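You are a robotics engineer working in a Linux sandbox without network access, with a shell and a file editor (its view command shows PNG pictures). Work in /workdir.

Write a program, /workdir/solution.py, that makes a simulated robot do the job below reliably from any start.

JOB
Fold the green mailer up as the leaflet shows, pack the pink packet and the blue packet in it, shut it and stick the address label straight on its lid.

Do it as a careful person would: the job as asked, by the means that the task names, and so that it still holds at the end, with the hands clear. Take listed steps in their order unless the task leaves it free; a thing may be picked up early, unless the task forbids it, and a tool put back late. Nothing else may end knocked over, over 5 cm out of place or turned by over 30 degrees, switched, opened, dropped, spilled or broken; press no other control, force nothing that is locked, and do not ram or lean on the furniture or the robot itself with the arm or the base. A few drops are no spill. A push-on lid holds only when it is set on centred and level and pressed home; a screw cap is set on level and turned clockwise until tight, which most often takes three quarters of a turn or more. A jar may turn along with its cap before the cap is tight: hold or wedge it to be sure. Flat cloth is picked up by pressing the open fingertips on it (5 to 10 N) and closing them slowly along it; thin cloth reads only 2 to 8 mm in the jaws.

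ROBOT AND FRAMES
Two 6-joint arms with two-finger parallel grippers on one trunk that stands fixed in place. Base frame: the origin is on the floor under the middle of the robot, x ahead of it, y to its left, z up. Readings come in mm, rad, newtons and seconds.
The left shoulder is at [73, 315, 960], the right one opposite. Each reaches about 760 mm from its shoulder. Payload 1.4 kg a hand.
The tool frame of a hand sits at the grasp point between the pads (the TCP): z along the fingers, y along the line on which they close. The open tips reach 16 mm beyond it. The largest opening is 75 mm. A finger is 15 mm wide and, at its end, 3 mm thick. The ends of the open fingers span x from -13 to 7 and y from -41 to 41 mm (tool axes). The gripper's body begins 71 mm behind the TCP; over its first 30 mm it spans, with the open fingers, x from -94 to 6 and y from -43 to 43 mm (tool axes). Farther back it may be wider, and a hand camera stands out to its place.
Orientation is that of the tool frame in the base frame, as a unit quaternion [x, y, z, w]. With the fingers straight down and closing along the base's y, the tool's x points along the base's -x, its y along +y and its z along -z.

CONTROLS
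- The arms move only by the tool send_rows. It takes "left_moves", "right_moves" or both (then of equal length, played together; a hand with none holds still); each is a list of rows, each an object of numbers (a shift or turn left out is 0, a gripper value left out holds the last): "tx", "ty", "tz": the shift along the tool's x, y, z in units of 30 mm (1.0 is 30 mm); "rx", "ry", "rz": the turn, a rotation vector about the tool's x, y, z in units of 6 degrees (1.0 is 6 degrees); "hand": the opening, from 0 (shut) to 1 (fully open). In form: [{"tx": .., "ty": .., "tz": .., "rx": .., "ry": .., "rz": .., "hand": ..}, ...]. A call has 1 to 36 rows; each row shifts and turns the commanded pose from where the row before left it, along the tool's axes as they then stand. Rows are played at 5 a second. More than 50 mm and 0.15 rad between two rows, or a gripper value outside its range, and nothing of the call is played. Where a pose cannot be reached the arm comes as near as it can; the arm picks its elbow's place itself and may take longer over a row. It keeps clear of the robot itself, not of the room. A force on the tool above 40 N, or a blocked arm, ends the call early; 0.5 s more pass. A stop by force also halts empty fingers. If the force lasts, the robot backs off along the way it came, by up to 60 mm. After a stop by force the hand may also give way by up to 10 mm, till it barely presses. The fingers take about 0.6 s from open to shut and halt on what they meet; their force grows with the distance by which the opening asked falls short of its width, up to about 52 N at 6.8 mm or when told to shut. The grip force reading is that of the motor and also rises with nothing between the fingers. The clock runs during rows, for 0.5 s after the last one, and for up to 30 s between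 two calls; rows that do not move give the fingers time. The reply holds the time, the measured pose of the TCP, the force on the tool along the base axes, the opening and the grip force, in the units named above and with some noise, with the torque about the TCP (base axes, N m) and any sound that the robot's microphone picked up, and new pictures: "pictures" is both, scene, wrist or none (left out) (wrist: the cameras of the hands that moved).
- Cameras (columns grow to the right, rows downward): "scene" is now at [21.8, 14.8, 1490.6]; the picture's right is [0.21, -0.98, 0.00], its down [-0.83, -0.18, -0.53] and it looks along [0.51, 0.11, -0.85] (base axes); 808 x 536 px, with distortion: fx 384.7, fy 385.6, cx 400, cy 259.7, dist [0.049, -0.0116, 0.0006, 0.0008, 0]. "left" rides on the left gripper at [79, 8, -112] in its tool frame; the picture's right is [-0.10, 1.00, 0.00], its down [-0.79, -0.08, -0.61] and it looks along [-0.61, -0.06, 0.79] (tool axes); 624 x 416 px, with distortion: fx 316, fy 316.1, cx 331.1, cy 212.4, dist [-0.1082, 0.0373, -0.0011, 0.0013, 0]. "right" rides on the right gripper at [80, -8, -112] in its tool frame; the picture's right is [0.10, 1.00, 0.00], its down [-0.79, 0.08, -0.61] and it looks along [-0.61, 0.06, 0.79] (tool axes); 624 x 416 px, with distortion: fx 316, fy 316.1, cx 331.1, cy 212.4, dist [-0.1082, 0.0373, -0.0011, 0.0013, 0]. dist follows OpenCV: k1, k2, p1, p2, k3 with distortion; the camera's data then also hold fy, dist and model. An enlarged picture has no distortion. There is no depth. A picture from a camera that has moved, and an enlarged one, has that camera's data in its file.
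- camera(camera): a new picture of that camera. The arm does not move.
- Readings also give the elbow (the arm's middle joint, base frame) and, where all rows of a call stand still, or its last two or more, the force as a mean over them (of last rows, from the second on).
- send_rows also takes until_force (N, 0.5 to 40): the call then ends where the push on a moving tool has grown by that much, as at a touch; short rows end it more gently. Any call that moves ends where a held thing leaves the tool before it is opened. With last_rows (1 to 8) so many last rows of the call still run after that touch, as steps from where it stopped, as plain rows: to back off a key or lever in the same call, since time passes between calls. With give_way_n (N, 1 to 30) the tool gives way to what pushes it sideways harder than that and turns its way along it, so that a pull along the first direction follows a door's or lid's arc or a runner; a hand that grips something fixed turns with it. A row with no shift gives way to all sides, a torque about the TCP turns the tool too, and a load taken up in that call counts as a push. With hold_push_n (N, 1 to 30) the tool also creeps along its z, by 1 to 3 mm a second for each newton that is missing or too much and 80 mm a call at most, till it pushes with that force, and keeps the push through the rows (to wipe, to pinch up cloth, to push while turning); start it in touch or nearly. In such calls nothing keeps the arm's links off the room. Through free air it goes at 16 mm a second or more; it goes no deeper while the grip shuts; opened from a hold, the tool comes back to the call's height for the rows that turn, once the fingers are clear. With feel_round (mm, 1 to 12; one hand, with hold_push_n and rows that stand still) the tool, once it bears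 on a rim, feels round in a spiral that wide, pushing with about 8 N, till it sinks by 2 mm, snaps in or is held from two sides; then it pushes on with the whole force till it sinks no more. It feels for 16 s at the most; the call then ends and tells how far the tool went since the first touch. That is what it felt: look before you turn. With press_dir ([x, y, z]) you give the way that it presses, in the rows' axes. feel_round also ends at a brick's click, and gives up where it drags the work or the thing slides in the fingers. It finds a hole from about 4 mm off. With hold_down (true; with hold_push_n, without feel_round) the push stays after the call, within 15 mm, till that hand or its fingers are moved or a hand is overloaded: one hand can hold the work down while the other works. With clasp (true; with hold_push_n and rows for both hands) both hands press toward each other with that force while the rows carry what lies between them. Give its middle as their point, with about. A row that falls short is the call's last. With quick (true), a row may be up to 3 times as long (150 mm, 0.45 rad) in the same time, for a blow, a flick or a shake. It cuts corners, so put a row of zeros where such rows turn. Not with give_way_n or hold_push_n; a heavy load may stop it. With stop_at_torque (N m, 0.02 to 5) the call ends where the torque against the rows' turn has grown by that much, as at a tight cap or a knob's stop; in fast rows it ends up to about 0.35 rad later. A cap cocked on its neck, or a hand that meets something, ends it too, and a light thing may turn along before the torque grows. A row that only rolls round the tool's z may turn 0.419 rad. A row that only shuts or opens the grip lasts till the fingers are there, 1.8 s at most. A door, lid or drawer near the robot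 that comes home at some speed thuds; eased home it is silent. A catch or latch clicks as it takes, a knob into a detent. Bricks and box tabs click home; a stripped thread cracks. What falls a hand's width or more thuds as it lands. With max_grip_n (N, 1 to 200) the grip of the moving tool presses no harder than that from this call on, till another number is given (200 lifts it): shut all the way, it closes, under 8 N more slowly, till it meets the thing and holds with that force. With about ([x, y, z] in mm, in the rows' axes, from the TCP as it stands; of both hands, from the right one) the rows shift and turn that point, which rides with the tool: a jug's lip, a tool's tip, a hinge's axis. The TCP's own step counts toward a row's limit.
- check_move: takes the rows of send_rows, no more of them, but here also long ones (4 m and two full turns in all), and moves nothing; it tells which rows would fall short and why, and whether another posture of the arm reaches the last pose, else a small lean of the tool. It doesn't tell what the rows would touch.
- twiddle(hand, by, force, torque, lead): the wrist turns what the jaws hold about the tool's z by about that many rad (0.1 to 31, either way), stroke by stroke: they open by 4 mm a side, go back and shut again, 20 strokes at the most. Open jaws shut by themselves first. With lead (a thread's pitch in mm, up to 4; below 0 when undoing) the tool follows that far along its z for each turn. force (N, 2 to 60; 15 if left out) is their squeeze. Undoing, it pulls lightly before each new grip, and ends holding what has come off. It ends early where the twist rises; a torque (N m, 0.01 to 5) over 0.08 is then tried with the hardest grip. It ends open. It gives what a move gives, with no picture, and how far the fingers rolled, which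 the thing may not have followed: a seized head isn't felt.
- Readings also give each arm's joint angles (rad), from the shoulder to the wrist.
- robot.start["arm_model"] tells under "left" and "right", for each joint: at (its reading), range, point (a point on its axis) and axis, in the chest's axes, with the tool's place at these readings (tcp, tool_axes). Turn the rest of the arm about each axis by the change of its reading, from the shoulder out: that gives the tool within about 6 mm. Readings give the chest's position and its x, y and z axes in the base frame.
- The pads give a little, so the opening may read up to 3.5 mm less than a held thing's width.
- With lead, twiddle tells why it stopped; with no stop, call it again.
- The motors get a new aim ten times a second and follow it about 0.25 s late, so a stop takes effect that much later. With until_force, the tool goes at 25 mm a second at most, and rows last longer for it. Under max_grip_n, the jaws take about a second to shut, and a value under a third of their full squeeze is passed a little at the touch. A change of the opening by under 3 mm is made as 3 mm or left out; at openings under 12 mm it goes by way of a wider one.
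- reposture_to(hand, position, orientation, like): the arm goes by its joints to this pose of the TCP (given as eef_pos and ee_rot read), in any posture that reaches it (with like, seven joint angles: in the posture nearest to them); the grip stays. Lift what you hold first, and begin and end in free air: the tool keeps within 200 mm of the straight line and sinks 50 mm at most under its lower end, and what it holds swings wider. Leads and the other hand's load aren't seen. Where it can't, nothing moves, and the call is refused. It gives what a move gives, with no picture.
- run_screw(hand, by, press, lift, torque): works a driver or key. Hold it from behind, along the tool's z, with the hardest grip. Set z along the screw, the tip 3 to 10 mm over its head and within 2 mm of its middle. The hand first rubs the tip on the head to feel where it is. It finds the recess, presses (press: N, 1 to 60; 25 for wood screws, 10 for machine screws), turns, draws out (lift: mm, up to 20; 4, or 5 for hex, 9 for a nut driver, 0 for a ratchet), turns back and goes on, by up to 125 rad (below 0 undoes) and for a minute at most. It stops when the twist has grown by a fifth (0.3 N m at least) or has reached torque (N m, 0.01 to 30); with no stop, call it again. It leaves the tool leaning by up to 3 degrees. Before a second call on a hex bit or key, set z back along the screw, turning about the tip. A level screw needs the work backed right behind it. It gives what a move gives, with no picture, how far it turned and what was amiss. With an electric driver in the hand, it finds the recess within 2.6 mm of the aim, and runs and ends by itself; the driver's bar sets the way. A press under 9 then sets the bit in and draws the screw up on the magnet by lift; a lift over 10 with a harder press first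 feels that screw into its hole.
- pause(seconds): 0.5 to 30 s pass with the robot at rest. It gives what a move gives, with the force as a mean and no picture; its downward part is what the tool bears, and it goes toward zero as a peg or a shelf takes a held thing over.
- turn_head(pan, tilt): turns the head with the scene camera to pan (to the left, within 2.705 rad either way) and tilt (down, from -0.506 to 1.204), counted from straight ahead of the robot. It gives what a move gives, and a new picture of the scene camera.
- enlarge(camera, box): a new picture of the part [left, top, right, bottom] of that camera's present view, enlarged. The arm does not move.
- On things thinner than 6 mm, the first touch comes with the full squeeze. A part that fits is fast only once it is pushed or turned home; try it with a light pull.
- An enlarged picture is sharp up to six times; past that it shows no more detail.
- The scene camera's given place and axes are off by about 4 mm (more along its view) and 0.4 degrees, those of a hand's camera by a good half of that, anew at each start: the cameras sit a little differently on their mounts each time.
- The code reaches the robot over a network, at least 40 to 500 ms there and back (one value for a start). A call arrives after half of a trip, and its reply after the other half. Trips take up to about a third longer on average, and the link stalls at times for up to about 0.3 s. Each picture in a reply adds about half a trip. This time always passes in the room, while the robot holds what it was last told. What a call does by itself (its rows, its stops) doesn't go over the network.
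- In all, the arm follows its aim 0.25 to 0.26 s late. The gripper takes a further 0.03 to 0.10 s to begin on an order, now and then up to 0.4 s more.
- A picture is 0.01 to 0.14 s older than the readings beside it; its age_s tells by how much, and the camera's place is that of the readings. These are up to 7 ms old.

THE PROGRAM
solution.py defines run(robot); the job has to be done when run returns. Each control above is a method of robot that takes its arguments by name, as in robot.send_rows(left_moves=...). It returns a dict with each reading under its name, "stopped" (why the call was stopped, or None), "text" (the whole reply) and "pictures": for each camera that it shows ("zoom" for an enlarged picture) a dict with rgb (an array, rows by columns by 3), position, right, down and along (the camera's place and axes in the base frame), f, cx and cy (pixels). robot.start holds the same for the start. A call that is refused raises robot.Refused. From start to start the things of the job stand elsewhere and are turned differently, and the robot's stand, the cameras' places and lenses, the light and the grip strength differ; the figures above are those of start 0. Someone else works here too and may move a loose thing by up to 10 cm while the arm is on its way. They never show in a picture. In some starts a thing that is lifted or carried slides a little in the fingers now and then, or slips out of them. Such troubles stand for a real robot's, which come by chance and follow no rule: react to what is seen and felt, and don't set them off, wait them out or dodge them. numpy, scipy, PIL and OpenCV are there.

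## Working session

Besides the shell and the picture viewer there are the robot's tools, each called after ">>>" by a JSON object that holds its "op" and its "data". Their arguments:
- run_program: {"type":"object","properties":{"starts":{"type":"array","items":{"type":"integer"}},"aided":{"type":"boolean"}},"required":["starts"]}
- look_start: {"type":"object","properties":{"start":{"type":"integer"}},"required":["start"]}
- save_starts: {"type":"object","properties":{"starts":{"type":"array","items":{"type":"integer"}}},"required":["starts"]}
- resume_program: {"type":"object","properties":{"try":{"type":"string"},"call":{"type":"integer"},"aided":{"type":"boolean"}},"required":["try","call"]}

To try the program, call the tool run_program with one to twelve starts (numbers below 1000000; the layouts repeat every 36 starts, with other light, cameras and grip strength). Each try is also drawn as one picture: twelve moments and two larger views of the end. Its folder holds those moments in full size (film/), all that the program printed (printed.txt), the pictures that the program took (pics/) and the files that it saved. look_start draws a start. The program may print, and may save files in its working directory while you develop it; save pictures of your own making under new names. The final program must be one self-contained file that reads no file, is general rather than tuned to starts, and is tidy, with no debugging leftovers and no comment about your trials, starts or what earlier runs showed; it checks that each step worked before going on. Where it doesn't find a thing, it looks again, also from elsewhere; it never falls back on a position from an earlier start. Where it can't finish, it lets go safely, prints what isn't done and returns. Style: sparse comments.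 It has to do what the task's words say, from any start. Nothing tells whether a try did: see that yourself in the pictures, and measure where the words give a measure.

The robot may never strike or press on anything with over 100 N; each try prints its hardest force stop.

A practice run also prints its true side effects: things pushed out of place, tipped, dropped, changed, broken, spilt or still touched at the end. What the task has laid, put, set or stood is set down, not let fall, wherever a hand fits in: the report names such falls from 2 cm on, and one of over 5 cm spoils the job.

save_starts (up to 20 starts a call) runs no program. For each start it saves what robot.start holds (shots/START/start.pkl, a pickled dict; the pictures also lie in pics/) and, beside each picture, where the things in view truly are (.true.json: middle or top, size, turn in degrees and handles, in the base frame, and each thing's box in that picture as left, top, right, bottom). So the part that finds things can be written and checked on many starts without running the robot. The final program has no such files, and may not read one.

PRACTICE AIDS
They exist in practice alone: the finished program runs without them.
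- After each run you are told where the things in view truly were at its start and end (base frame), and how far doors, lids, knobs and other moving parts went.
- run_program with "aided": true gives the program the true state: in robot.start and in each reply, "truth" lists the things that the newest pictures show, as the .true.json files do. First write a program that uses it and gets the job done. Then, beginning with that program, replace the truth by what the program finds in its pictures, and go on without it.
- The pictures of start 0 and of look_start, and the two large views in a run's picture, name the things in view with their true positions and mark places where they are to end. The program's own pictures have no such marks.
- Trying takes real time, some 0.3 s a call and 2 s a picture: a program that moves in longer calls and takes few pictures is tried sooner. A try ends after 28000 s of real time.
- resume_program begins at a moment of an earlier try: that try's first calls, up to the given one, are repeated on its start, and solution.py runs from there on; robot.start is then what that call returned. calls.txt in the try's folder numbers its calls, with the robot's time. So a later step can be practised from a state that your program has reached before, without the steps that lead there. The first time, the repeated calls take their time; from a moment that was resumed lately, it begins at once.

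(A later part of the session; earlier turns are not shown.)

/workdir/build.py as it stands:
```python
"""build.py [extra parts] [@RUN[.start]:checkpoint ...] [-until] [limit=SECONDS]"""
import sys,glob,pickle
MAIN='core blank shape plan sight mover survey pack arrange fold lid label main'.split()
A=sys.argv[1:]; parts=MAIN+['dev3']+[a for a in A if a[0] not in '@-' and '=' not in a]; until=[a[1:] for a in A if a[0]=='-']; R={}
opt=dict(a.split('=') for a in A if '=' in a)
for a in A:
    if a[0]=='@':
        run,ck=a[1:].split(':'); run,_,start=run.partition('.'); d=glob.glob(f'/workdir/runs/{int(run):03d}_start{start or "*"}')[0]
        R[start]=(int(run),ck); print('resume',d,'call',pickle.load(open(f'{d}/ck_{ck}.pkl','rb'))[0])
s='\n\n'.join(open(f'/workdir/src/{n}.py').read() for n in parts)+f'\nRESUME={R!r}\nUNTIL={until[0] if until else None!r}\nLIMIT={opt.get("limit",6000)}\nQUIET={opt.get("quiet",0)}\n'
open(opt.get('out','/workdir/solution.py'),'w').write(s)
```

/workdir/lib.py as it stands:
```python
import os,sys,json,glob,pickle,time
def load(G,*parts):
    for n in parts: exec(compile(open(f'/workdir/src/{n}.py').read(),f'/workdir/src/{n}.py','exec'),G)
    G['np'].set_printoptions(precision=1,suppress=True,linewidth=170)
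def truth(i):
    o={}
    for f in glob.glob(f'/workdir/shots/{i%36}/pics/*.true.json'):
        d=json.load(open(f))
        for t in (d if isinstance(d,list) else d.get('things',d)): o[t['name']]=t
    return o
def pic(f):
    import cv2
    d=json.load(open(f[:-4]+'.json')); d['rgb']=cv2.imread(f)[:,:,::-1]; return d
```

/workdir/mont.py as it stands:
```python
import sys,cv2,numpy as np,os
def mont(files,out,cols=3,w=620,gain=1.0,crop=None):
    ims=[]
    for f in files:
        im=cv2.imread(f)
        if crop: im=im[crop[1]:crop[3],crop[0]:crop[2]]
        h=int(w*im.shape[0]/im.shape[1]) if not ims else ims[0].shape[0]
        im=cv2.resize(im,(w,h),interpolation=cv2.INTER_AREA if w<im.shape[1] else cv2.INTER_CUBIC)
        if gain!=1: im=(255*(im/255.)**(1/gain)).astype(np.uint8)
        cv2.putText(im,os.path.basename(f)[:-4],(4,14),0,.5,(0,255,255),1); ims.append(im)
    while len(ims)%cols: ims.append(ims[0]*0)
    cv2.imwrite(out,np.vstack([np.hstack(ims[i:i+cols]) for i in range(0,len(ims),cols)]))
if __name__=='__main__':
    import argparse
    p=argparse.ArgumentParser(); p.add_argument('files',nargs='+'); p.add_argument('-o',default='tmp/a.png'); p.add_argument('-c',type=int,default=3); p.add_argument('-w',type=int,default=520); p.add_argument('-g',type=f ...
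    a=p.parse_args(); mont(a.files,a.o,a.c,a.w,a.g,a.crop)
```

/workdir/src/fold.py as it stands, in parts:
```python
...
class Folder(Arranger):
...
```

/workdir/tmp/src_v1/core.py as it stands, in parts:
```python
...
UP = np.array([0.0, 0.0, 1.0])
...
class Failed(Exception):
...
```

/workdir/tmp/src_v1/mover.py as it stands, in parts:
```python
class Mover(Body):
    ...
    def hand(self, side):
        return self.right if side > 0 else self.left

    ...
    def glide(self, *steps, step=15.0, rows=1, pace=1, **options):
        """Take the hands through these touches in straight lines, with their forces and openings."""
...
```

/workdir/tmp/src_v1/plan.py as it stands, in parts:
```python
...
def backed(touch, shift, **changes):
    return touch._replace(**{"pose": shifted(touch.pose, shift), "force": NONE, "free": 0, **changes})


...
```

View /workdir/tmp/a.png

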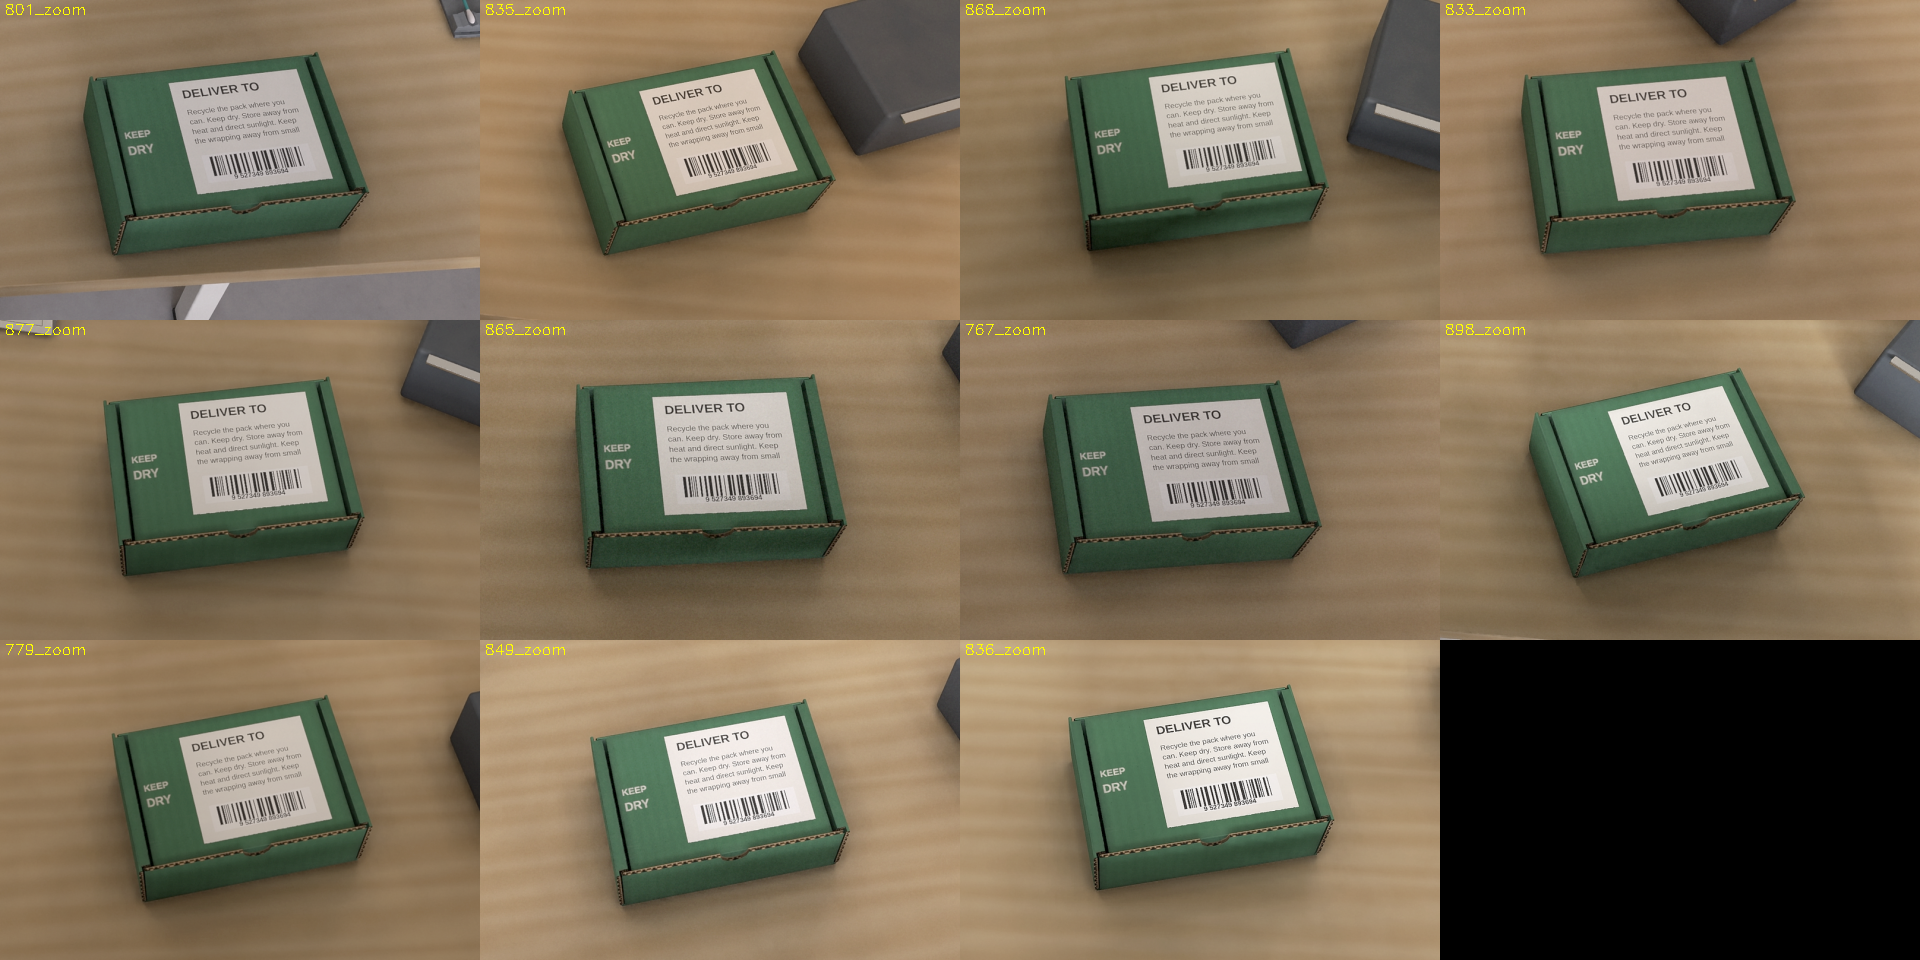

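```bash
cd /workdir && P=runs/101_start362/pics; python3 mont.py $P/511_zoom.png $P/549_zoom.png $P/555_zoom.png $P/576_zoom.png $P/617_zoom.png $P/661_zoom.png -c 3 -w 520; ls -la tmp/a.png
```

```text
-rw-r--r-- 1 agent agent 1433928 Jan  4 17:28 tmp/a.png
```

View /workdir/tmp/a.png

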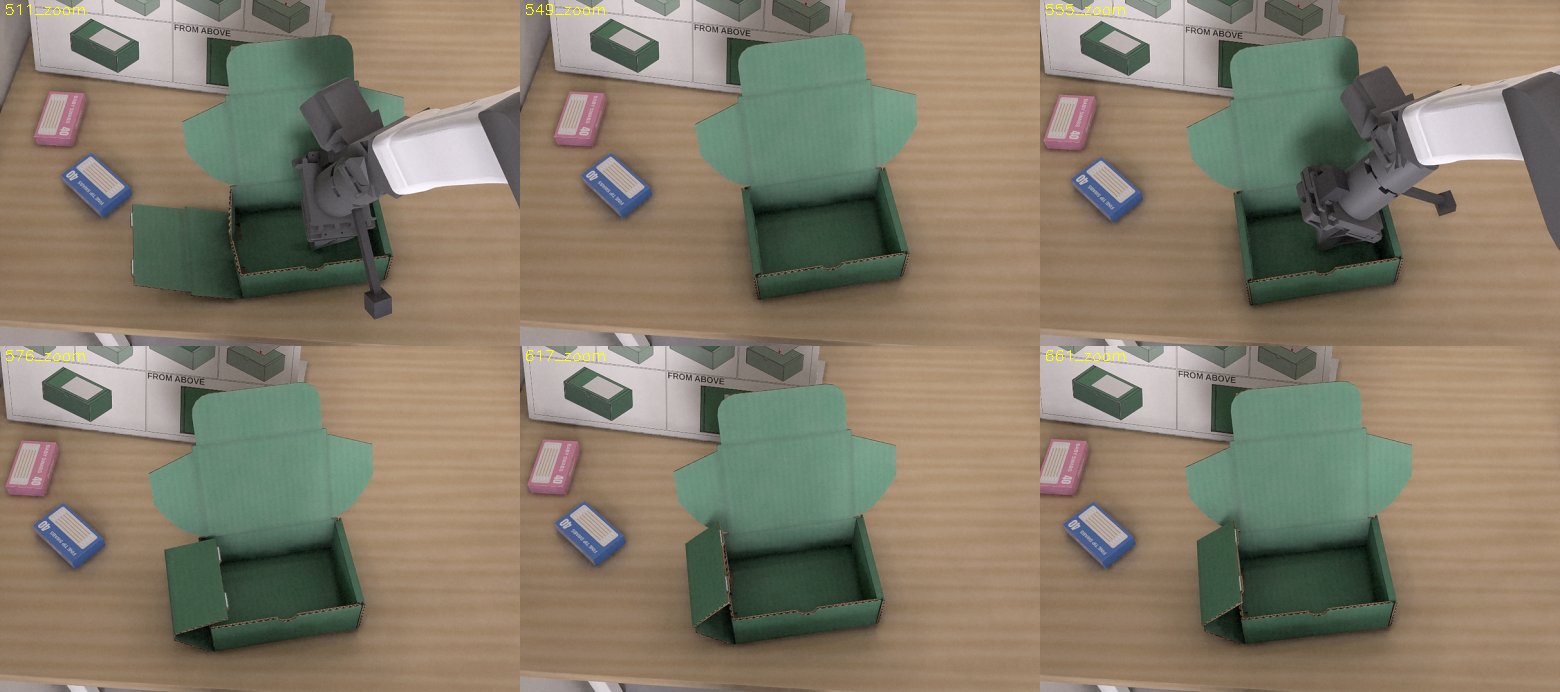

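```bash
cd /workdir && cat > src/x3.py <<'E'
_lock=Folder.lock_side; BROKEN=set()
def lock_side(self,side,v,back):
    S=int(os.getcwd().split('start')[1]) if 'start' in os.getcwd() else 400
    if S<380 or side in BROKEN: return _lock(self,side,v,back)
    BROKEN.add(side)
    if (S%2==0)==(side<0): raise Failed('BREAK before squeeze')
    def seating(side,push,opening=0):
        if push==10:
            self.glide({self.hand(side):backed(Folder.seating(self,side,0),5*UP)},rows=8); raise Failed('BREAK in seating')
    self.seating=seating
    try: _lock(self,side,v,back)
    finally: del self.seating
Folder.lock_side=lock_side
E
cat dry.py | head -60; python3 dry.py 100:115:16 2>&1 | tail -15
```

```text
"""dry.py LAYOUT [words]: runs the job on a kinematic stand-in; draws the planned stages whose title has one of the words."""
import sys,pickle,os,time
os.environ['OMP_NUM_THREADS']=os.environ['OPENBLAS_NUM_THREADS']='1'
sys.path.insert(0,'/workdir')
from lib import load,truth
load(globals(),*'core blank shape plan sight mover survey pack arrange fold lid label main dev3'.split())
cv2.setNumThreads(1)
RESUME={}; UNTIL=os.environ.get('UNTIL'); LIMIT=1e9; DRY=True; log=print; SHOTS=[]; WORDS=sys.argv[2:]
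def draw(b,st,tag):
    polys=[]
    for n,T in folded(st.angles).items():
        o=np.array(PANELS[n][3],float); polys.append((apply(st.place@T,np.c_[o,np.full(len(o),1.5)]),(70,170,70)))
    sol=[(apply(t.pose,V),(200,140,90) if a.side>0 else (90,140,220)) for a,t in st.hands.items() for V in hand_shape(t.opening).solids]+[(V,(170,170,170)) for V in b.room.solids[4:] if V[:,2].max()<900]
    for V,col in sol:
        h=ConvexHull(V)
        for s,e in zip(h.simplices,h.equations): polys.append((V[s],tuple(float(c*(.65+.35*e[:3]@[-.4,.3,.85])) for c in col)))
    ims=[]; u=unit(st.place[:3,0]*[1,1,0]); v=np.cross(UP,u)
    for right,up in((u,v),(u,UP),(v,UP)):
        near=np.cross(right,up); im=np.full((250,310,3),245,np.uint8); c=st.place[:3,3]+30*v+[0,0,110]
        for V,col in sorted(polys,key=lambda p:(p[0]@near).mean()):
            p=np.c_[155+(V-c)@right*.6,150-(V-c)@up*.6].round().astype(np.int32); cv2.fillPoly(im,[p],col)
            if len(V)>3: cv2.polylines(im,[p],True,(0,70,0),1)
        ims.append(im)
    cv2.putText(ims[0],tag,(4,16),0,.5,(0,0,0)); SHOTS.append(np.vstack(ims))
def drawn(b,what,stages):
    if any(w in what for w in WORDS):
        for st in stages: draw(b,st,what)
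ROWS=[0]
class Any(float):
    def __lt__(a,b): return b not in(55,1)
    def __ge__(a,b): return False
    def __gt__(a,b): return True
def play(self,paths,grips=None,leads=None,pace=1,**o):
    st=self.parted(paths,grips or{},leads or{},pace); n=len(next(iter(st.values()))); ROWS[0]+=n*.2+.8; pace>1 and print("  quick rows",n)
    for a in paths:
        if self.sightings:
            w={}
            for i,(q,g,lead) in enumerate(st[a]):
                o=self.hand(a.side); op=(a.grip if g is None else g)*WIDEST; m=margins(self.stage({a:Touch(a.true_pose(q),op),o:Touch(o.true_pose(st[o][i][0]) if o in st else o.goal,o.grip*WIDEST)}),self.room)
                C,J=a.links(q+lead+LAG*a.way); m['cmd']=min(TRUNK.distances(apply(C,hand_shape(4*round(op/4)).points)).min()-14,TRUNK.distances(J[2:]).min()-58)
                P=apply(a.true_pose(q),hand_shape(4*round(op/4)).points); fixed=[k for k,V in enumerate(self.room.solids) if k>1 and V[:,2].max()>775]
                m['fixed']=min(self.room.distances(P)[fixed].min(),self.room.distances(limbs(a,q)[1])[fixed].min()-45)-4; m['table']=m[a.name+' table']; m['hands']+=3
                for k in('cmd','fixed','table','hands'):
                    if m[k]<min(float(os.environ.get('NEAR',0)),w.get(k,[99])[0]): w[k]=(round(m[k]),i+1)
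            if w: print('  NEAR',a.name,w,len(st[a]),' '.join(f'{f.name}:{f.lineno}' for f in traceback.extract_stack()[2:-1]))
        for r in self.rows(a,st[a]):
            d=30*np.linalg.norm([r['tx'],r['ty'],r['tz']]); t=np.radians(6)*np.linalg.norm([r['rx'],r['ry'],r['rz']])
            if d>49 or t>.147: print('ROW TOO LONG',d,t)
        a.q=a.aim+FLEX*a.lead/(1/STIFFNESS+FLEX); a.opening=Any(); a.read=a.links(a.q)[0]
    return True
class Fake:
    class Refused(Exception): pass
    def __init__(s,i): s.start=pickle.load(open(f'/workdir/shots/{i%36}/start.pkl','rb'))
    def __getattr__(s,n): return lambda **k:s.start if n!="pause" else {"text":""}
def calibrate(b):
    t=truth(LAYOUT); P=lambda n,z:frame(turn(UP,t[n]['yaw']),[*t[n]['centre'][:2],z])
    b.table=pickle.load(open('/workdir/tmp/tables.pkl','rb'))[LAYOUT]
    b.place=P('green mailer',740); b.loose={c:P(c+' packet',749) for c in PACKETS if c+' packet' in t}
    for c in PACKETS: b.loose.setdefault(c,b.table@frame(None,[-400-100*(c=='pink'),-120,9]))
    b.loose['label']=b.loose['feeder']=P('address label',815) if 'address label' in t else b.table@frame(turn(UP,-90),[-330,-900,75])
== lock the left side [434, 20, 740] -120 0 s cpu 0
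  plan take a side wall [19, -25, 20, 35, 0, 90] {}
  seat 18 [ 0.  1. -0.] [ 0. -1. -0.]
== pack the pink packet [434, 20, 740] -120 45 s cpu 1
```

```bash
cd /workdir && rm -f tmp/STOP && python3 build.py x3 limit=7500 quiet=1 && python3 -c "import ast;ast.parse(open('solution.py').read())"
```

```text
(no output)
```

>>> {"op": "run_program", "data": {"starts": [362,115,382,383,384,385,386,387,388,389,391,392], "aided": true}}

```text
start 362: the program ran to its end; ended at 1577 s after 747 calls; force stops 0; side effects: none; picture: runs/102_start362/film.png
truly, at the start (base frame, mm): green mailer middle [411.0, -113.0, 741.0], turned -120.0 degrees; pink packet middle [587.0, 105.0, 749.0], turned 84.0 degrees; green mailer inside top [415.0, -115.0, 743.0], turned -120.0 degrees; blue packet middle [511.0, 258.0, 749.0], turned 47.0 degrees; address label middle [604.0, -450.0, 815.0], turned -104.0 degrees; green mailer right outer wall middle [351.0, -217.0, 741.0], turned to -0.0 degrees (shut 90.0, open 0.0); green mailer right wall top middle [333.0, -247.0, 741.0], turned to 0.0 degrees (shut 90.0, open 0.0); green mailer right front ear middle [278.0, -164.0, 741.0], turned to -0.0 degrees (shut 90.0, open 0.0); green mailer right inner wall middle [316.0, -276.0, 741.0], turned to 0.0 degrees (shut 90.0, open 0.0); green mailer left front ear middle [391.0, 28.0, 741.0], turned to -0.0 degrees (shut 90.0, open 0.0); green mailer right back ear middle [432.0, -254.0, 741.0], turned to 0.0 degrees (shut 90.0, open 0.0); green mailer front wall middle [334.0, -67.0, 741.0], turned to 0.0 degrees (shut 90.0, open 0.0); green mailer back wall middle [490.0, -159.0, 741.0], turned to -0.0 degrees (shut 90.0, open 0.0); green mailer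 left outer wall middle [472.0, -9.0, 741.0], turned to -0.0 degrees (shut 90.0, open 0.0); green mailer left wall top middle [490.0, 21.0, 741.0], turned to 0.0 degrees (shut 90.0, open 0.0); green mailer left inner wall middle [507.0, 50.0, 741.0], turned to 0.0 degrees (shut 90.0, open 0.0)
truly, at the end (base frame, mm): green mailer middle [427.0, -27.0, 741.0], turned -78.0 degrees; blue packet middle [423.0, 0.0, 752.0], turned 11.0 degrees; address label middle [431.0, -41.0, 804.0], turned -78.0 degrees; green mailer left wall top middle [409.0, 56.0, 805.0], turned to 89.7 degrees (shut 90.0, open 0.0); green mailer left front ear middle [377.0, 49.0, 772.0], turned to 89.5 degrees (shut 90.0, open 0.0); green mailer left outer wall middle [408.0, 59.0, 773.0], turned to 89.6 degrees (shut 90.0, open 0.0); green mailer left inner wall middle [410.0, 52.0, 774.0], turned to 89.6 degrees (shut 90.0, open 0.0); green mailer left lid wing middle [412.0, 45.0, 779.0], turned to 98.5 degrees (shut 90.0, open 0.0); green mailer right wall top middle [445.0, -111.0, 804.0], turned to 90.9 degrees (shut 90.0, open 0.0); teal swab middle [496.0, -660.0, 755.0], turned -4.0 degrees; green mailer right outer wall middle [445.0, -114.0, 773.0], turned to 89.6 degrees (shut 90.0, open 0.0); green mailer right inner wall middle [444.0, -107.0, 773.0], turned to 88.4 degrees (shut 90.0, open 0.0)
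truly, parts that move: green mailer right outer wall turns from 90 (shut) to 0 (open) degrees: -0 at the start, -0 to 90.4 on the way, 89.6 at the end; green mailer right wall top turns from 90 (shut) to 0 (open) degrees: 0 at the start, 0 to 98.9 on the way, 90.9 at the end; green mailer right front ear turns from 90 (shut) to 0 (open) degrees: -0 at the start, -69 to 143.9 on the way, 89.5 at the end; green mailer right inner wall turns from 90 (shut) to 0 (open) degrees: 0 at the start, 0 to 107.8 on the way, 88.4 at the end; green mailer left front ear turns from 90 (shut) to 0 (open) degrees: -0 at the start, -69 to 142.7 on the way, 89.5 at the end; green mailer right back ear turns from 90 (shut) to 0 (open) degrees: 0 at the start, -46.3 to 138.6 on the way, 89.5 at the end; green mailer front wall turns from 90 (shut) to 0 (open) degrees: 0 at the start, 0 to 158.1 on the way, 89.3 at the end; green mailer back wall turns from 90 (shut) to 0 (open) degrees: -0 at the start, -0 to 161.7 on the way, 91.1 at the end

start 115: the program ran to its end; ended at 1641 s after 787 calls; force stops 0; side effects: none; picture: runs/102_start115/film.png
truly, at the start (base frame, mm): green mailer middle [484.0, -113.0, 742.0], turned -120.0 degrees; pink packet middle [351.0, 186.0, 749.0], turned 98.0 degrees; green mailer inside top [488.0, -115.0, 743.0], turned -120.0 degrees; blue packet middle [498.0, 286.0, 749.0], turned -90.0 degrees; address label middle [427.0, -411.0, 815.0], turned -98.0 degrees; green mailer right front ear middle [351.0, -164.0, 742.0], turned to -0.0 degrees (shut 90.0, open 0.0); green mailer right inner wall middle [389.0, -276.0, 742.0], turned to -0.0 degrees (shut 90.0, open 0.0); green mailer right wall top middle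 [406.0, -247.0, 742.0], turned to -0.0 degrees (shut 90.0, open 0.0); green mailer right outer wall middle [424.0, -217.0, 742.0], turned to -0.0 degrees (shut 90.0, open 0.0); green mailer front wall middle [406.0, -68.0, 742.0], turned to -0.0 degrees (shut 90.0, open 0.0); green mailer right back ear middle [506.0, -254.0, 742.0], turned to -0.0 degrees (shut 90.0, open 0.0); label feeder middle [464.0, -416.0, 777.0], turned -98.0 degrees; green mailer back wall middle [563.0, -159.0, 742.0], turned to -0.0 degrees (shut 90.0, open 0.0); green mailer right lid wing middle [590.0, -290.0, 742.0], turned to -0.0 degrees (shut 90.0, open 0.0); green mailer left front ear middle [463.0, 28.0, 742.0], turned to -0.0 degrees (shut 90.0, open 0.0); green mailer left outer wall middle [545.0, -9.0, 742.0], turned to -0.0 degrees (shut 90.0, open 0.0)
truly, at the end (base frame, mm): green mailer middle [380.0, -194.0, 741.0], turned -80.0 degrees; blue packet middle [377.0, -172.0, 752.0], turned -171.0 degrees; address label middle [381.0, -210.0, 804.0], turned -80.0 degrees; green mailer right wall top middle [395.0, -278.0, 805.0], turned to 89.6 degrees (shut 90.0, open 0.0); green mailer right outer wall middle [396.0, -281.0, 773.0], turned to 89.6 degrees (shut 90.0, open 0.0); label feeder middle [464.0, -416.0, 777.0], turned -98.0 degrees; green mailer right lid wing middle [394.0, -268.0, 779.0], turned to 94.7 degrees (shut 90.0, open 0.0); green mailer right inner wall middle [394.0, -274.0, 774.0], turned to 89.7 degrees (shut 90.0, open 0.0); green mailer lid middle [381.0, -194.0, 802.0], turned to 91.5 degrees (shut 90.0, open 0.0); green mailer front wall middle [322.0, -205.0, 773.0], turned to 89.4 degrees (shut 90.0, open 0.0); green mailer tuck flap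 middle [325.0, -204.0, 772.0], turned to 88.1 degrees (shut 90.0, open 0.0); green mailer back wall middle [438.0, -184.0, 773.0], turned to 90.8 degrees (shut 90.0, open 0.0); green mailer left wall top middle [365.0, -110.0, 805.0], turned to 89.9 degrees (shut 90.0, open 0.0); green mailer left lid wing middle [368.0, -121.0, 779.0], turned to 98.4 degrees (shut 90.0, open 0.0); green mailer left front ear middle [332.0, -116.0, 772.0], turned to 89.5 degrees (shut 90.0, open 0.0); green mailer left inner wall middle [365.0, -114.0, 774.0], turned to 89.4 degrees (shut 90.0, open 0.0)
truly, parts that move: green mailer right front ear turns from 90 (shut) to 0 (open) degrees: -0 at the start, -62.7 to 145.2 on the way, 89.5 at the end; green mailer right inner wall turns from 90 (shut) to 0 (open) degrees: -0 at the start, -0 to 104.4 on the way, 89.7 at the end; green mailer right wall top turns from 90 (shut) to 0 (open) degrees: -0 at the start, -0.1 to 98 on the way, 89.6 at the end; green mailer right outer wall turns from 90 (shut) to 0 (open) degrees: -0 at the start, -0.1 to 90.4 on the way, 89.6 at the end; green mailer front wall turns from 90 (shut) to 0 (open) degrees: -0 at the start, -0.1 to 156.2 on the way, 89.4 at the end; green mailer right back ear turns from 90 (shut) to 0 (open) degrees: -0 at the start, -53.2 to 138.2 on the way, 89.5 at the end; green mailer back wall turns from 90 (shut) to 0 (open) degrees: -0 at the start, -0 to 162.2 on the way, 90.8 at the end; green mailer right lid wing turns from 90 (shut) to 0 (open) degrees: -0 at the start, -0 to 172 on the way, 94.7 at the end

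start 382: the program ran to its end; ended at 1545 s after 718 calls; force stops 1, the hardest at 43 N; side effects: none; picture: runs/102_start382/film.png
truly, at the start (base frame, mm): green mailer middle [258.0, -178.0, 741.0], turned -97.0 degrees; pink packet middle [263.0, 212.0, 749.0], turned -2.0 degrees; green mailer inside top [262.0, -179.0, 743.0], turned -97.0 degrees; blue packet middle [482.0, 59.0, 749.0], turned 129.0 degrees; address label middle [331.0, -516.0, 815.0], turned -100.0 degrees; green mailer left inner wall middle [282.0, 10.0, 741.0], turned to 0.0 degrees (shut 90.0, open 0.0); green mailer left wall top middle [277.0, -24.0, 741.0], turned to 0.0 degrees (shut 90.0, open 0.0); green mailer left outer wall middle [273.0, -59.0, 741.0], turned to -0.0 degrees (shut 90.0, open 0.0); green mailer right back ear middle [332.0, -300.0, 741.0], turned to 0.0 degrees (shut 90.0, open 0.0); green mailer right wall top middle [238.0, -332.0, 741.0], turned to 0.0 degrees (shut 90.0, open 0.0); green mailer right inner wall middle [234.0, -366.0, 741.0], turned to 0.0 degrees (shut 90.0, open 0.0); green mailer right outer wall middle [242.0, -297.0, 741.0], turned to -0.0 degrees (shut 90.0, open 0.0); green mailer left front ear middle [183.0, -56.0, 741.0], turned to -0.0 degrees (shut 90.0, open 0.0); green mailer left back ear middle [360.0, -79.0, 741.0], turned to 0.0 degrees (shut 90.0, open 0.0); green mailer right lid wing middle [424.0, -300.0, 741.0], turned to 0.0 degrees (shut 90.0, open 0.0); label feeder middle [368.0, -523.0, 777.0], turned -100.0 degrees
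truly, at the end (base frame, mm): green mailer middle [398.0, -52.0, 741.0], turned -100.0 degrees; pink packet middle [263.0, 212.0, 749.0], turned -2.0 degrees; green mailer inside top [402.0, -53.0, 743.0], turned -100.0 degrees; blue packet middle [486.0, 224.0, 749.0], turned 159.0 degrees; address label middle [331.0, -516.0, 815.0], turned -100.0 degrees; label feeder middle [368.0, -523.0, 777.0], turned -100.0 degrees; green mailer left inner wall middle [418.0, 57.0, 820.0], turned to 72.0 degrees (shut 90.0, open 0.0); green mailer right lid wing middle [468.0, -167.0, 854.0], turned to 0.4 degrees (shut 90.0, open 0.0); green mailer left wall top middle [421.0, 75.0, 794.0], turned to 7.5 degrees (shut 90.0, open 0.0); green mailer right wall top middle [383.0, -136.0, 805.0], turned to 80.6 degrees (shut 90.0, open 0.0); green mailer left front ear middle [382.0, 38.0, 771.0], turned to 87.8 degrees (shut 90.0, open 0.0); green mailer left outer wall middle [418.0, 54.0, 766.0], turned to 51.3 degrees (shut 90.0, open 0.0); green mailer left lid wing middle [504.0, 31.0, 853.0], turned to -0.5 degrees (shut 90.0, open 0.0); green mailer right outer wall middle [383.0, -139.0, 773.0], turned to 89.6 degrees (shut 90.0, open 0.0); green mailer right inner wall middle [384.0, -132.0, 775.0], turned to 98.7 degrees (shut 90.0, open 0.0); green mailer right back ear middle [415.0, -142.0, 771.0], turned to 89.5 degrees (shut 90.0, open 0.0)
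truly, parts that move: green mailer left inner wall turns from 90 (shut) to 0 (open) degrees: 0 at the start, -1.4 to 126.4 on the way, 72 at the end; green mailer left wall top turns from 90 (shut) to 0 (open) degrees: 0 at the start, -10.8 to 88.9 on the way, 7.5 at the end; green mailer left outer wall turns from 90 (shut) to 0 (open) degrees: -0 at the start, -7.5 to 90.4 on the way, 51.3 at the end; green mailer right back ear turns from 90 (shut) to 0 (open) degrees: 0 at the start, -50.8 to 137.5 on the way, 89.5 at the end; green mailer right wall top turns from 90 (shut) to 0 (open) degrees: 0 at the start, -0.1 to 98.1 on the way, 80.6 at the end; green mailer right inner wall turns from 90 (shut) to 0 (open) degrees: 0 at the start, 0 to 106.2 on the way, 98.7 at the end; green mailer right outer wall turns from 90 (shut) to 0 (open) degrees: -0 at the start, -0 to 90.4 on the way, 89.6 at the end; green mailer left front ear turns from 90 (shut) to 0 (open) degrees: -0 at the start, -64.1 to 141.2 on the way, 87.8 at the end

start 383: the program ran to its end; ended at 1796 s after 820 calls; force stops 0; side effects: none; picture: runs/102_start383/film.png
truly, at the start (base frame, mm): green mailer middle [412.0, -130.0, 741.0], turned -128.0 degrees; pink packet middle [411.0, 222.0, 749.0], turned 30.0 degrees; green mailer inside top [415.0, -132.0, 743.0], turned -128.0 degrees; blue packet middle [531.0, 218.0, 749.0], turned 109.0 degrees; address label middle [544.0, -412.0, 815.0], turned -113.0 degrees; green mailer right outer wall middle [337.0, -224.0, 741.0], turned to -0.0 degrees (shut 90.0, open 0.0); green mailer right wall top middle [316.0, -251.0, 741.0], turned to 0.0 degrees (shut 90.0, open 0.0); green mailer right front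 ear middle [273.0, -162.0, 741.0], turned to -0.0 degrees (shut 90.0, open 0.0); green mailer right inner wall middle [294.0, -278.0, 741.0], turned to 0.0 degrees (shut 90.0, open 0.0); green mailer right back ear middle [413.0, -272.0, 741.0], turned to 0.0 degrees (shut 90.0, open 0.0); green mailer front wall middle [341.0, -74.0, 741.0], turned to 0.0 degrees (shut 90.0, open 0.0); green mailer back wall middle [483.0, -186.0, 741.0], turned to -0.0 degrees (shut 90.0, open 0.0); green mailer left front ear middle [411.0, 13.0, 741.0], turned to -0.0 degrees (shut 90.0, open 0.0); green mailer right lid wing middle [491.0, -320.0, 741.0], turned to 0.0 degrees (shut 90.0, open 0.0); green mailer left outer wall middle [486.0, -36.0, 741.0], turned to -0.0 degrees (shut 90.0, open 0.0); green mailer lid middle [553.0, -241.0, 741.0], turned to -0.0 degrees (shut 90.0, open 0.0)
truly, at the end (base frame, mm): green mailer middle [371.0, -197.0, 741.0], turned -83.0 degrees; blue packet middle [372.0, -168.0, 752.0], turned -173.0 degrees; address label middle [372.0, -214.0, 804.0], turned -83.0 degrees; green mailer right wall top middle [382.0, -282.0, 805.0], turned to 90.4 degrees (shut 90.0, open 0.0); green mailer right outer wall middle [382.0, -285.0, 773.0], turned to 89.6 degrees (shut 90.0, open 0.0); green mailer right lid wing middle [381.0, -272.0, 779.0], turned to 94.6 degrees (shut 90.0, open 0.0); green mailer right inner wall middle [381.0, -278.0, 773.0], turned to 89.0 degrees (shut 90.0, open 0.0); green mailer lid middle [371.0, -197.0, 802.0], turned to 91.2 degrees (shut 90.0, open 0.0); green mailer front wall middle [312.0, -205.0, 773.0], turned to 89.3 degrees (shut 90.0, open 0.0); green mailer tuck flap middle [315.0, -204.0, 772.0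], turned to 88.4 degrees (shut 90.0, open 0.0); green mailer back wall middle [429.0, -190.0, 773.0], turned to 91.1 degrees (shut 90.0, open 0.0); green mailer left wall top middle [360.0, -113.0, 805.0], turned to 80.6 degrees (shut 90.0, open 0.0); teal swab middle [456.0, -618.0, 755.0], turned 0.0 degrees; label feeder middle [578.0, -426.0, 777.0], turned -113.0 degrees; green mailer left lid wing middle [362.0, -124.0, 779.0], turned to 98.2 degrees (shut 90.0, open 0.0); green mailer left front ear middle [327.0, -117.0, 772.0], turned to 89.5 degrees (shut 90.0, open 0.0)
truly, parts that move: green mailer right outer wall turns from 90 (shut) to 0 (open) degrees: -0 at the start, -0.1 to 90.4 on the way, 89.6 at the end; green mailer right wall top turns from 90 (shut) to 0 (open) degrees: 0 at the start, -0.1 to 99.2 on the way, 90.4 at the end; green mailer right front ear turns from 90 (shut) to 0 (open) degrees: -0 at the start, -69 to 142.1 on the way, 89.5 at the end; green mailer right inner wall turns from 90 (shut) to 0 (open) degrees: 0 at the start, 0 to 100.4 on the way, 89 at the end; green mailer right back ear turns from 90 (shut) to 0 (open) degrees: 0 at the start, -48.1 to 139.2 on the way, 89.5 at the end; green mailer front wall turns from 90 (shut) to 0 (open) degrees: 0 at the start, 0 to 158.1 on the way, 89.3 at the end; green mailer back wall turns from 90 (shut) to 0 (open) degrees: -0 at the start, -0 to 161.8 on the way, 91.1 at the end; green mailer left front ear turns from 90 (shut) to 0 (open) degrees: -0 at the start, -69 to 144.4 on the way, 89.5 at the end

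start 384: the program ran to its end; ended at 1380 s after 750 calls; force stops 0; side effects: none; picture: runs/102_start384/film.png
truly, at the start (base frame, mm): green mailer middle [436.0, -132.0, 741.0], turned -105.0 degrees; pink packet middle [416.0, 154.0, 749.0], turned 43.0 degrees; green mailer inside top [440.0, -133.0, 743.0], turned -105.0 degrees; blue packet middle [543.0, 253.0, 749.0], turned 24.0 degrees; address label middle [624.0, -416.0, 815.0], turned -122.0 degrees; green mailer right front ear middle [321.0, -215.0, 741.0], turned to -0.0 degrees (shut 90.0, open 0.0); green mailer front wall middle [349.0, -108.0, 741.0], turned to 0.0 degrees (shut 90.0, open 0.0); green mailer left front ear middle [380.0, -1.0, 741.0], turned to -0.0 degrees (shut 90.0, open 0.0); green mailer right outer wall middle [404.0, -247.0, 741.0], turned to -0.0 degrees (shut 90.0, open 0.0); green mailer right wall top middle [395.0, -281.0, 741.0], turned to 0.0 degrees (shut 90.0, open 0.0); green mailer right inner wall middle [386.0, -314.0, 741.0], turned to 0.0 degrees (shut 90.0, open 0.0); green mailer left wall top middle [477.0, 18.0, 741.0], turned to 0.0 degrees (shut 90.0, open 0.0); green mailer left inner wall middle [487.0, 51.0, 741.0], turned to 0.0 degrees (shut 90.0, open 0.0); green mailer left outer wall middle [468.0, -16.0, 741.0], turned to -0.0 degrees (shut 90.0, open 0.0); green mailer right back ear middle [493.0, -263.0, 741.0], turned to 0.0 degrees (shut 90.0, open 0.0); green mailer back wall middle [524.0, -156.0, 741.0], turned to -0.0 degrees (shut 90.0, open 0.0)
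truly, at the end (base frame, mm): green mailer middle [432.0, -23.0, 741.0], turned -82.0 degrees; pink packet middle [408.0, 223.0, 749.0], turned -6.0 degrees; green mailer inside top [436.0, -23.0, 743.0], turned -82.0 degrees; blue packet middle [543.0, 253.0, 749.0], turned 24.0 degrees; address label middle [624.0, -416.0, 815.0], turned -122.0 degrees; green mailer left inner wall middle [417.0, 81.0, 816.0], turned to 74.3 degrees (shut 90.0, open 0.0); green mailer left wall top middle [413.0, 105.0, 794.0], turned to 17.3 degrees (shut 90.0, open 0.0); green mailer left lid wing middle [501.0, 88.0, 856.0], turned to -0.4 degrees (shut 90.0, open 0.0); green mailer left outer wall middle [416.0, 84.0, 766.0], turned to 51.2 degrees (shut 90.0, open 0.0); green mailer left front ear middle [387.0, 58.0, 772.0], turned to 86.4 degrees (shut 90.0, open 0.0); green mailer left back ear middle [452.0, 67.0, 771.0], turned to 87.3 degrees (shut 90.0, open 0.0); green mailer tuck flap middle [553.0, -6.0, 932.0], turned to 0.4 degrees (shut 90.0, open 0.0); green mailer right wall top middle [444.0, -108.0, 805.0], turned to 79.8 degrees (shut 90.0, open 0.0); teal swab middle [485.0, -673.0, 755.0], turned -5.0 degrees; green mailer lid middle [515.0, -11.0, 856.0], turned to -27.3 degrees (shut 90.0, open 0.0); green mailer right lid wing middle [529.0, -111.0, 857.0], turned to 0.9 degrees (shut 90.0, open 0.0)
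truly, parts that move: green mailer right front ear turns from 90 (shut) to 0 (open) degrees: -0 at the start, -68.6 to 143.5 on the way, 89.5 at the end; green mailer front wall turns from 90 (shut) to 0 (open) degrees: 0 at the start, 0 to 158 on the way, 89.5 at the end; green mailer left front ear turns from 90 (shut) to 0 (open) degrees: -0 at the start, -68.6 to 137.5 on the way, 86.4 at the end; green mailer right outer wall turns from 90 (shut) to 0 (open) degrees: -0 at the start, -0.6 to 90.4 on the way, 89.6 at the end; green mailer right wall top turns from 90 (shut) to 0 (open) degrees: 0 at the start, -0.1 to 88.7 on the way, 79.8 at the end; green mailer right inner wall turns from 90 (shut) to 0 (open) degrees: 0 at the start, 0 to 106.6 on the way, 99.5 at the end; green mailer left wall top turns from 90 (shut) to 0 (open) degrees: 0 at the start, -8.4 to 98.3 on the way, 17.3 at the end; green mailer left inner wall turns from 90 (shut) to 0 (open) degrees: 0 at the start, -0.2 to 127.9 on the way, 74.3 at the end

start 385: the program ran to its end; ended at 42 s after 24 calls; force stops 0; side effects: none; picture: runs/102_start385/film.png
truly, at the start (base frame, mm): green mailer middle [390.0, -9.0, 742.0], turned -90.0 degrees; pink packet middle [367.0, 291.0, 749.0], turned -114.0 degrees; green mailer inside top [394.0, -9.0, 743.0], turned -90.0 degrees; blue packet middle [596.0, 221.0, 749.0], turned 99.0 degrees; address label middle [543.0, -362.0, 815.0], turned -86.0 degrees; green mailer right front ear middle [301.0, -120.0, 742.0], turned to -0.0 degrees (shut 90.0, open 0.0); green mailer left front ear middle [301.0, 102.0, 742.0], turned to 0.0 degrees (shut 90.0, open 0.0); green mailer right outer wall middle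 [390.0, -129.0, 742.0], turned to 0.0 degrees (shut 90.0, open 0.0); green mailer right wall top middle [390.0, -163.0, 742.0], turned to -0.0 degrees (shut 90.0, open 0.0); green mailer left wall top middle [390.0, 146.0, 742.0], turned to -0.0 degrees (shut 90.0, open 0.0); green mailer left outer wall middle [390.0, 111.0, 742.0], turned to 0.0 degrees (shut 90.0, open 0.0); green mailer right inner wall middle [390.0, -198.0, 742.0], turned to -0.0 degrees (shut 90.0, open 0.0); green mailer left inner wall middle [390.0, 181.0, 742.0], turned to -0.0 degrees (shut 90.0, open 0.0); green mailer front wall middle [300.0, -9.0, 742.0], turned to -0.0 degrees (shut 90.0, open 0.0); green mailer right back ear middle [479.0, -120.0, 742.0], turned to -0.0 degrees (shut 90.0, open 0.0); green mailer left back ear middle [479.0, 103.0, 742.0], turned to -0.0 degrees (shut 90.0, open 0.0)
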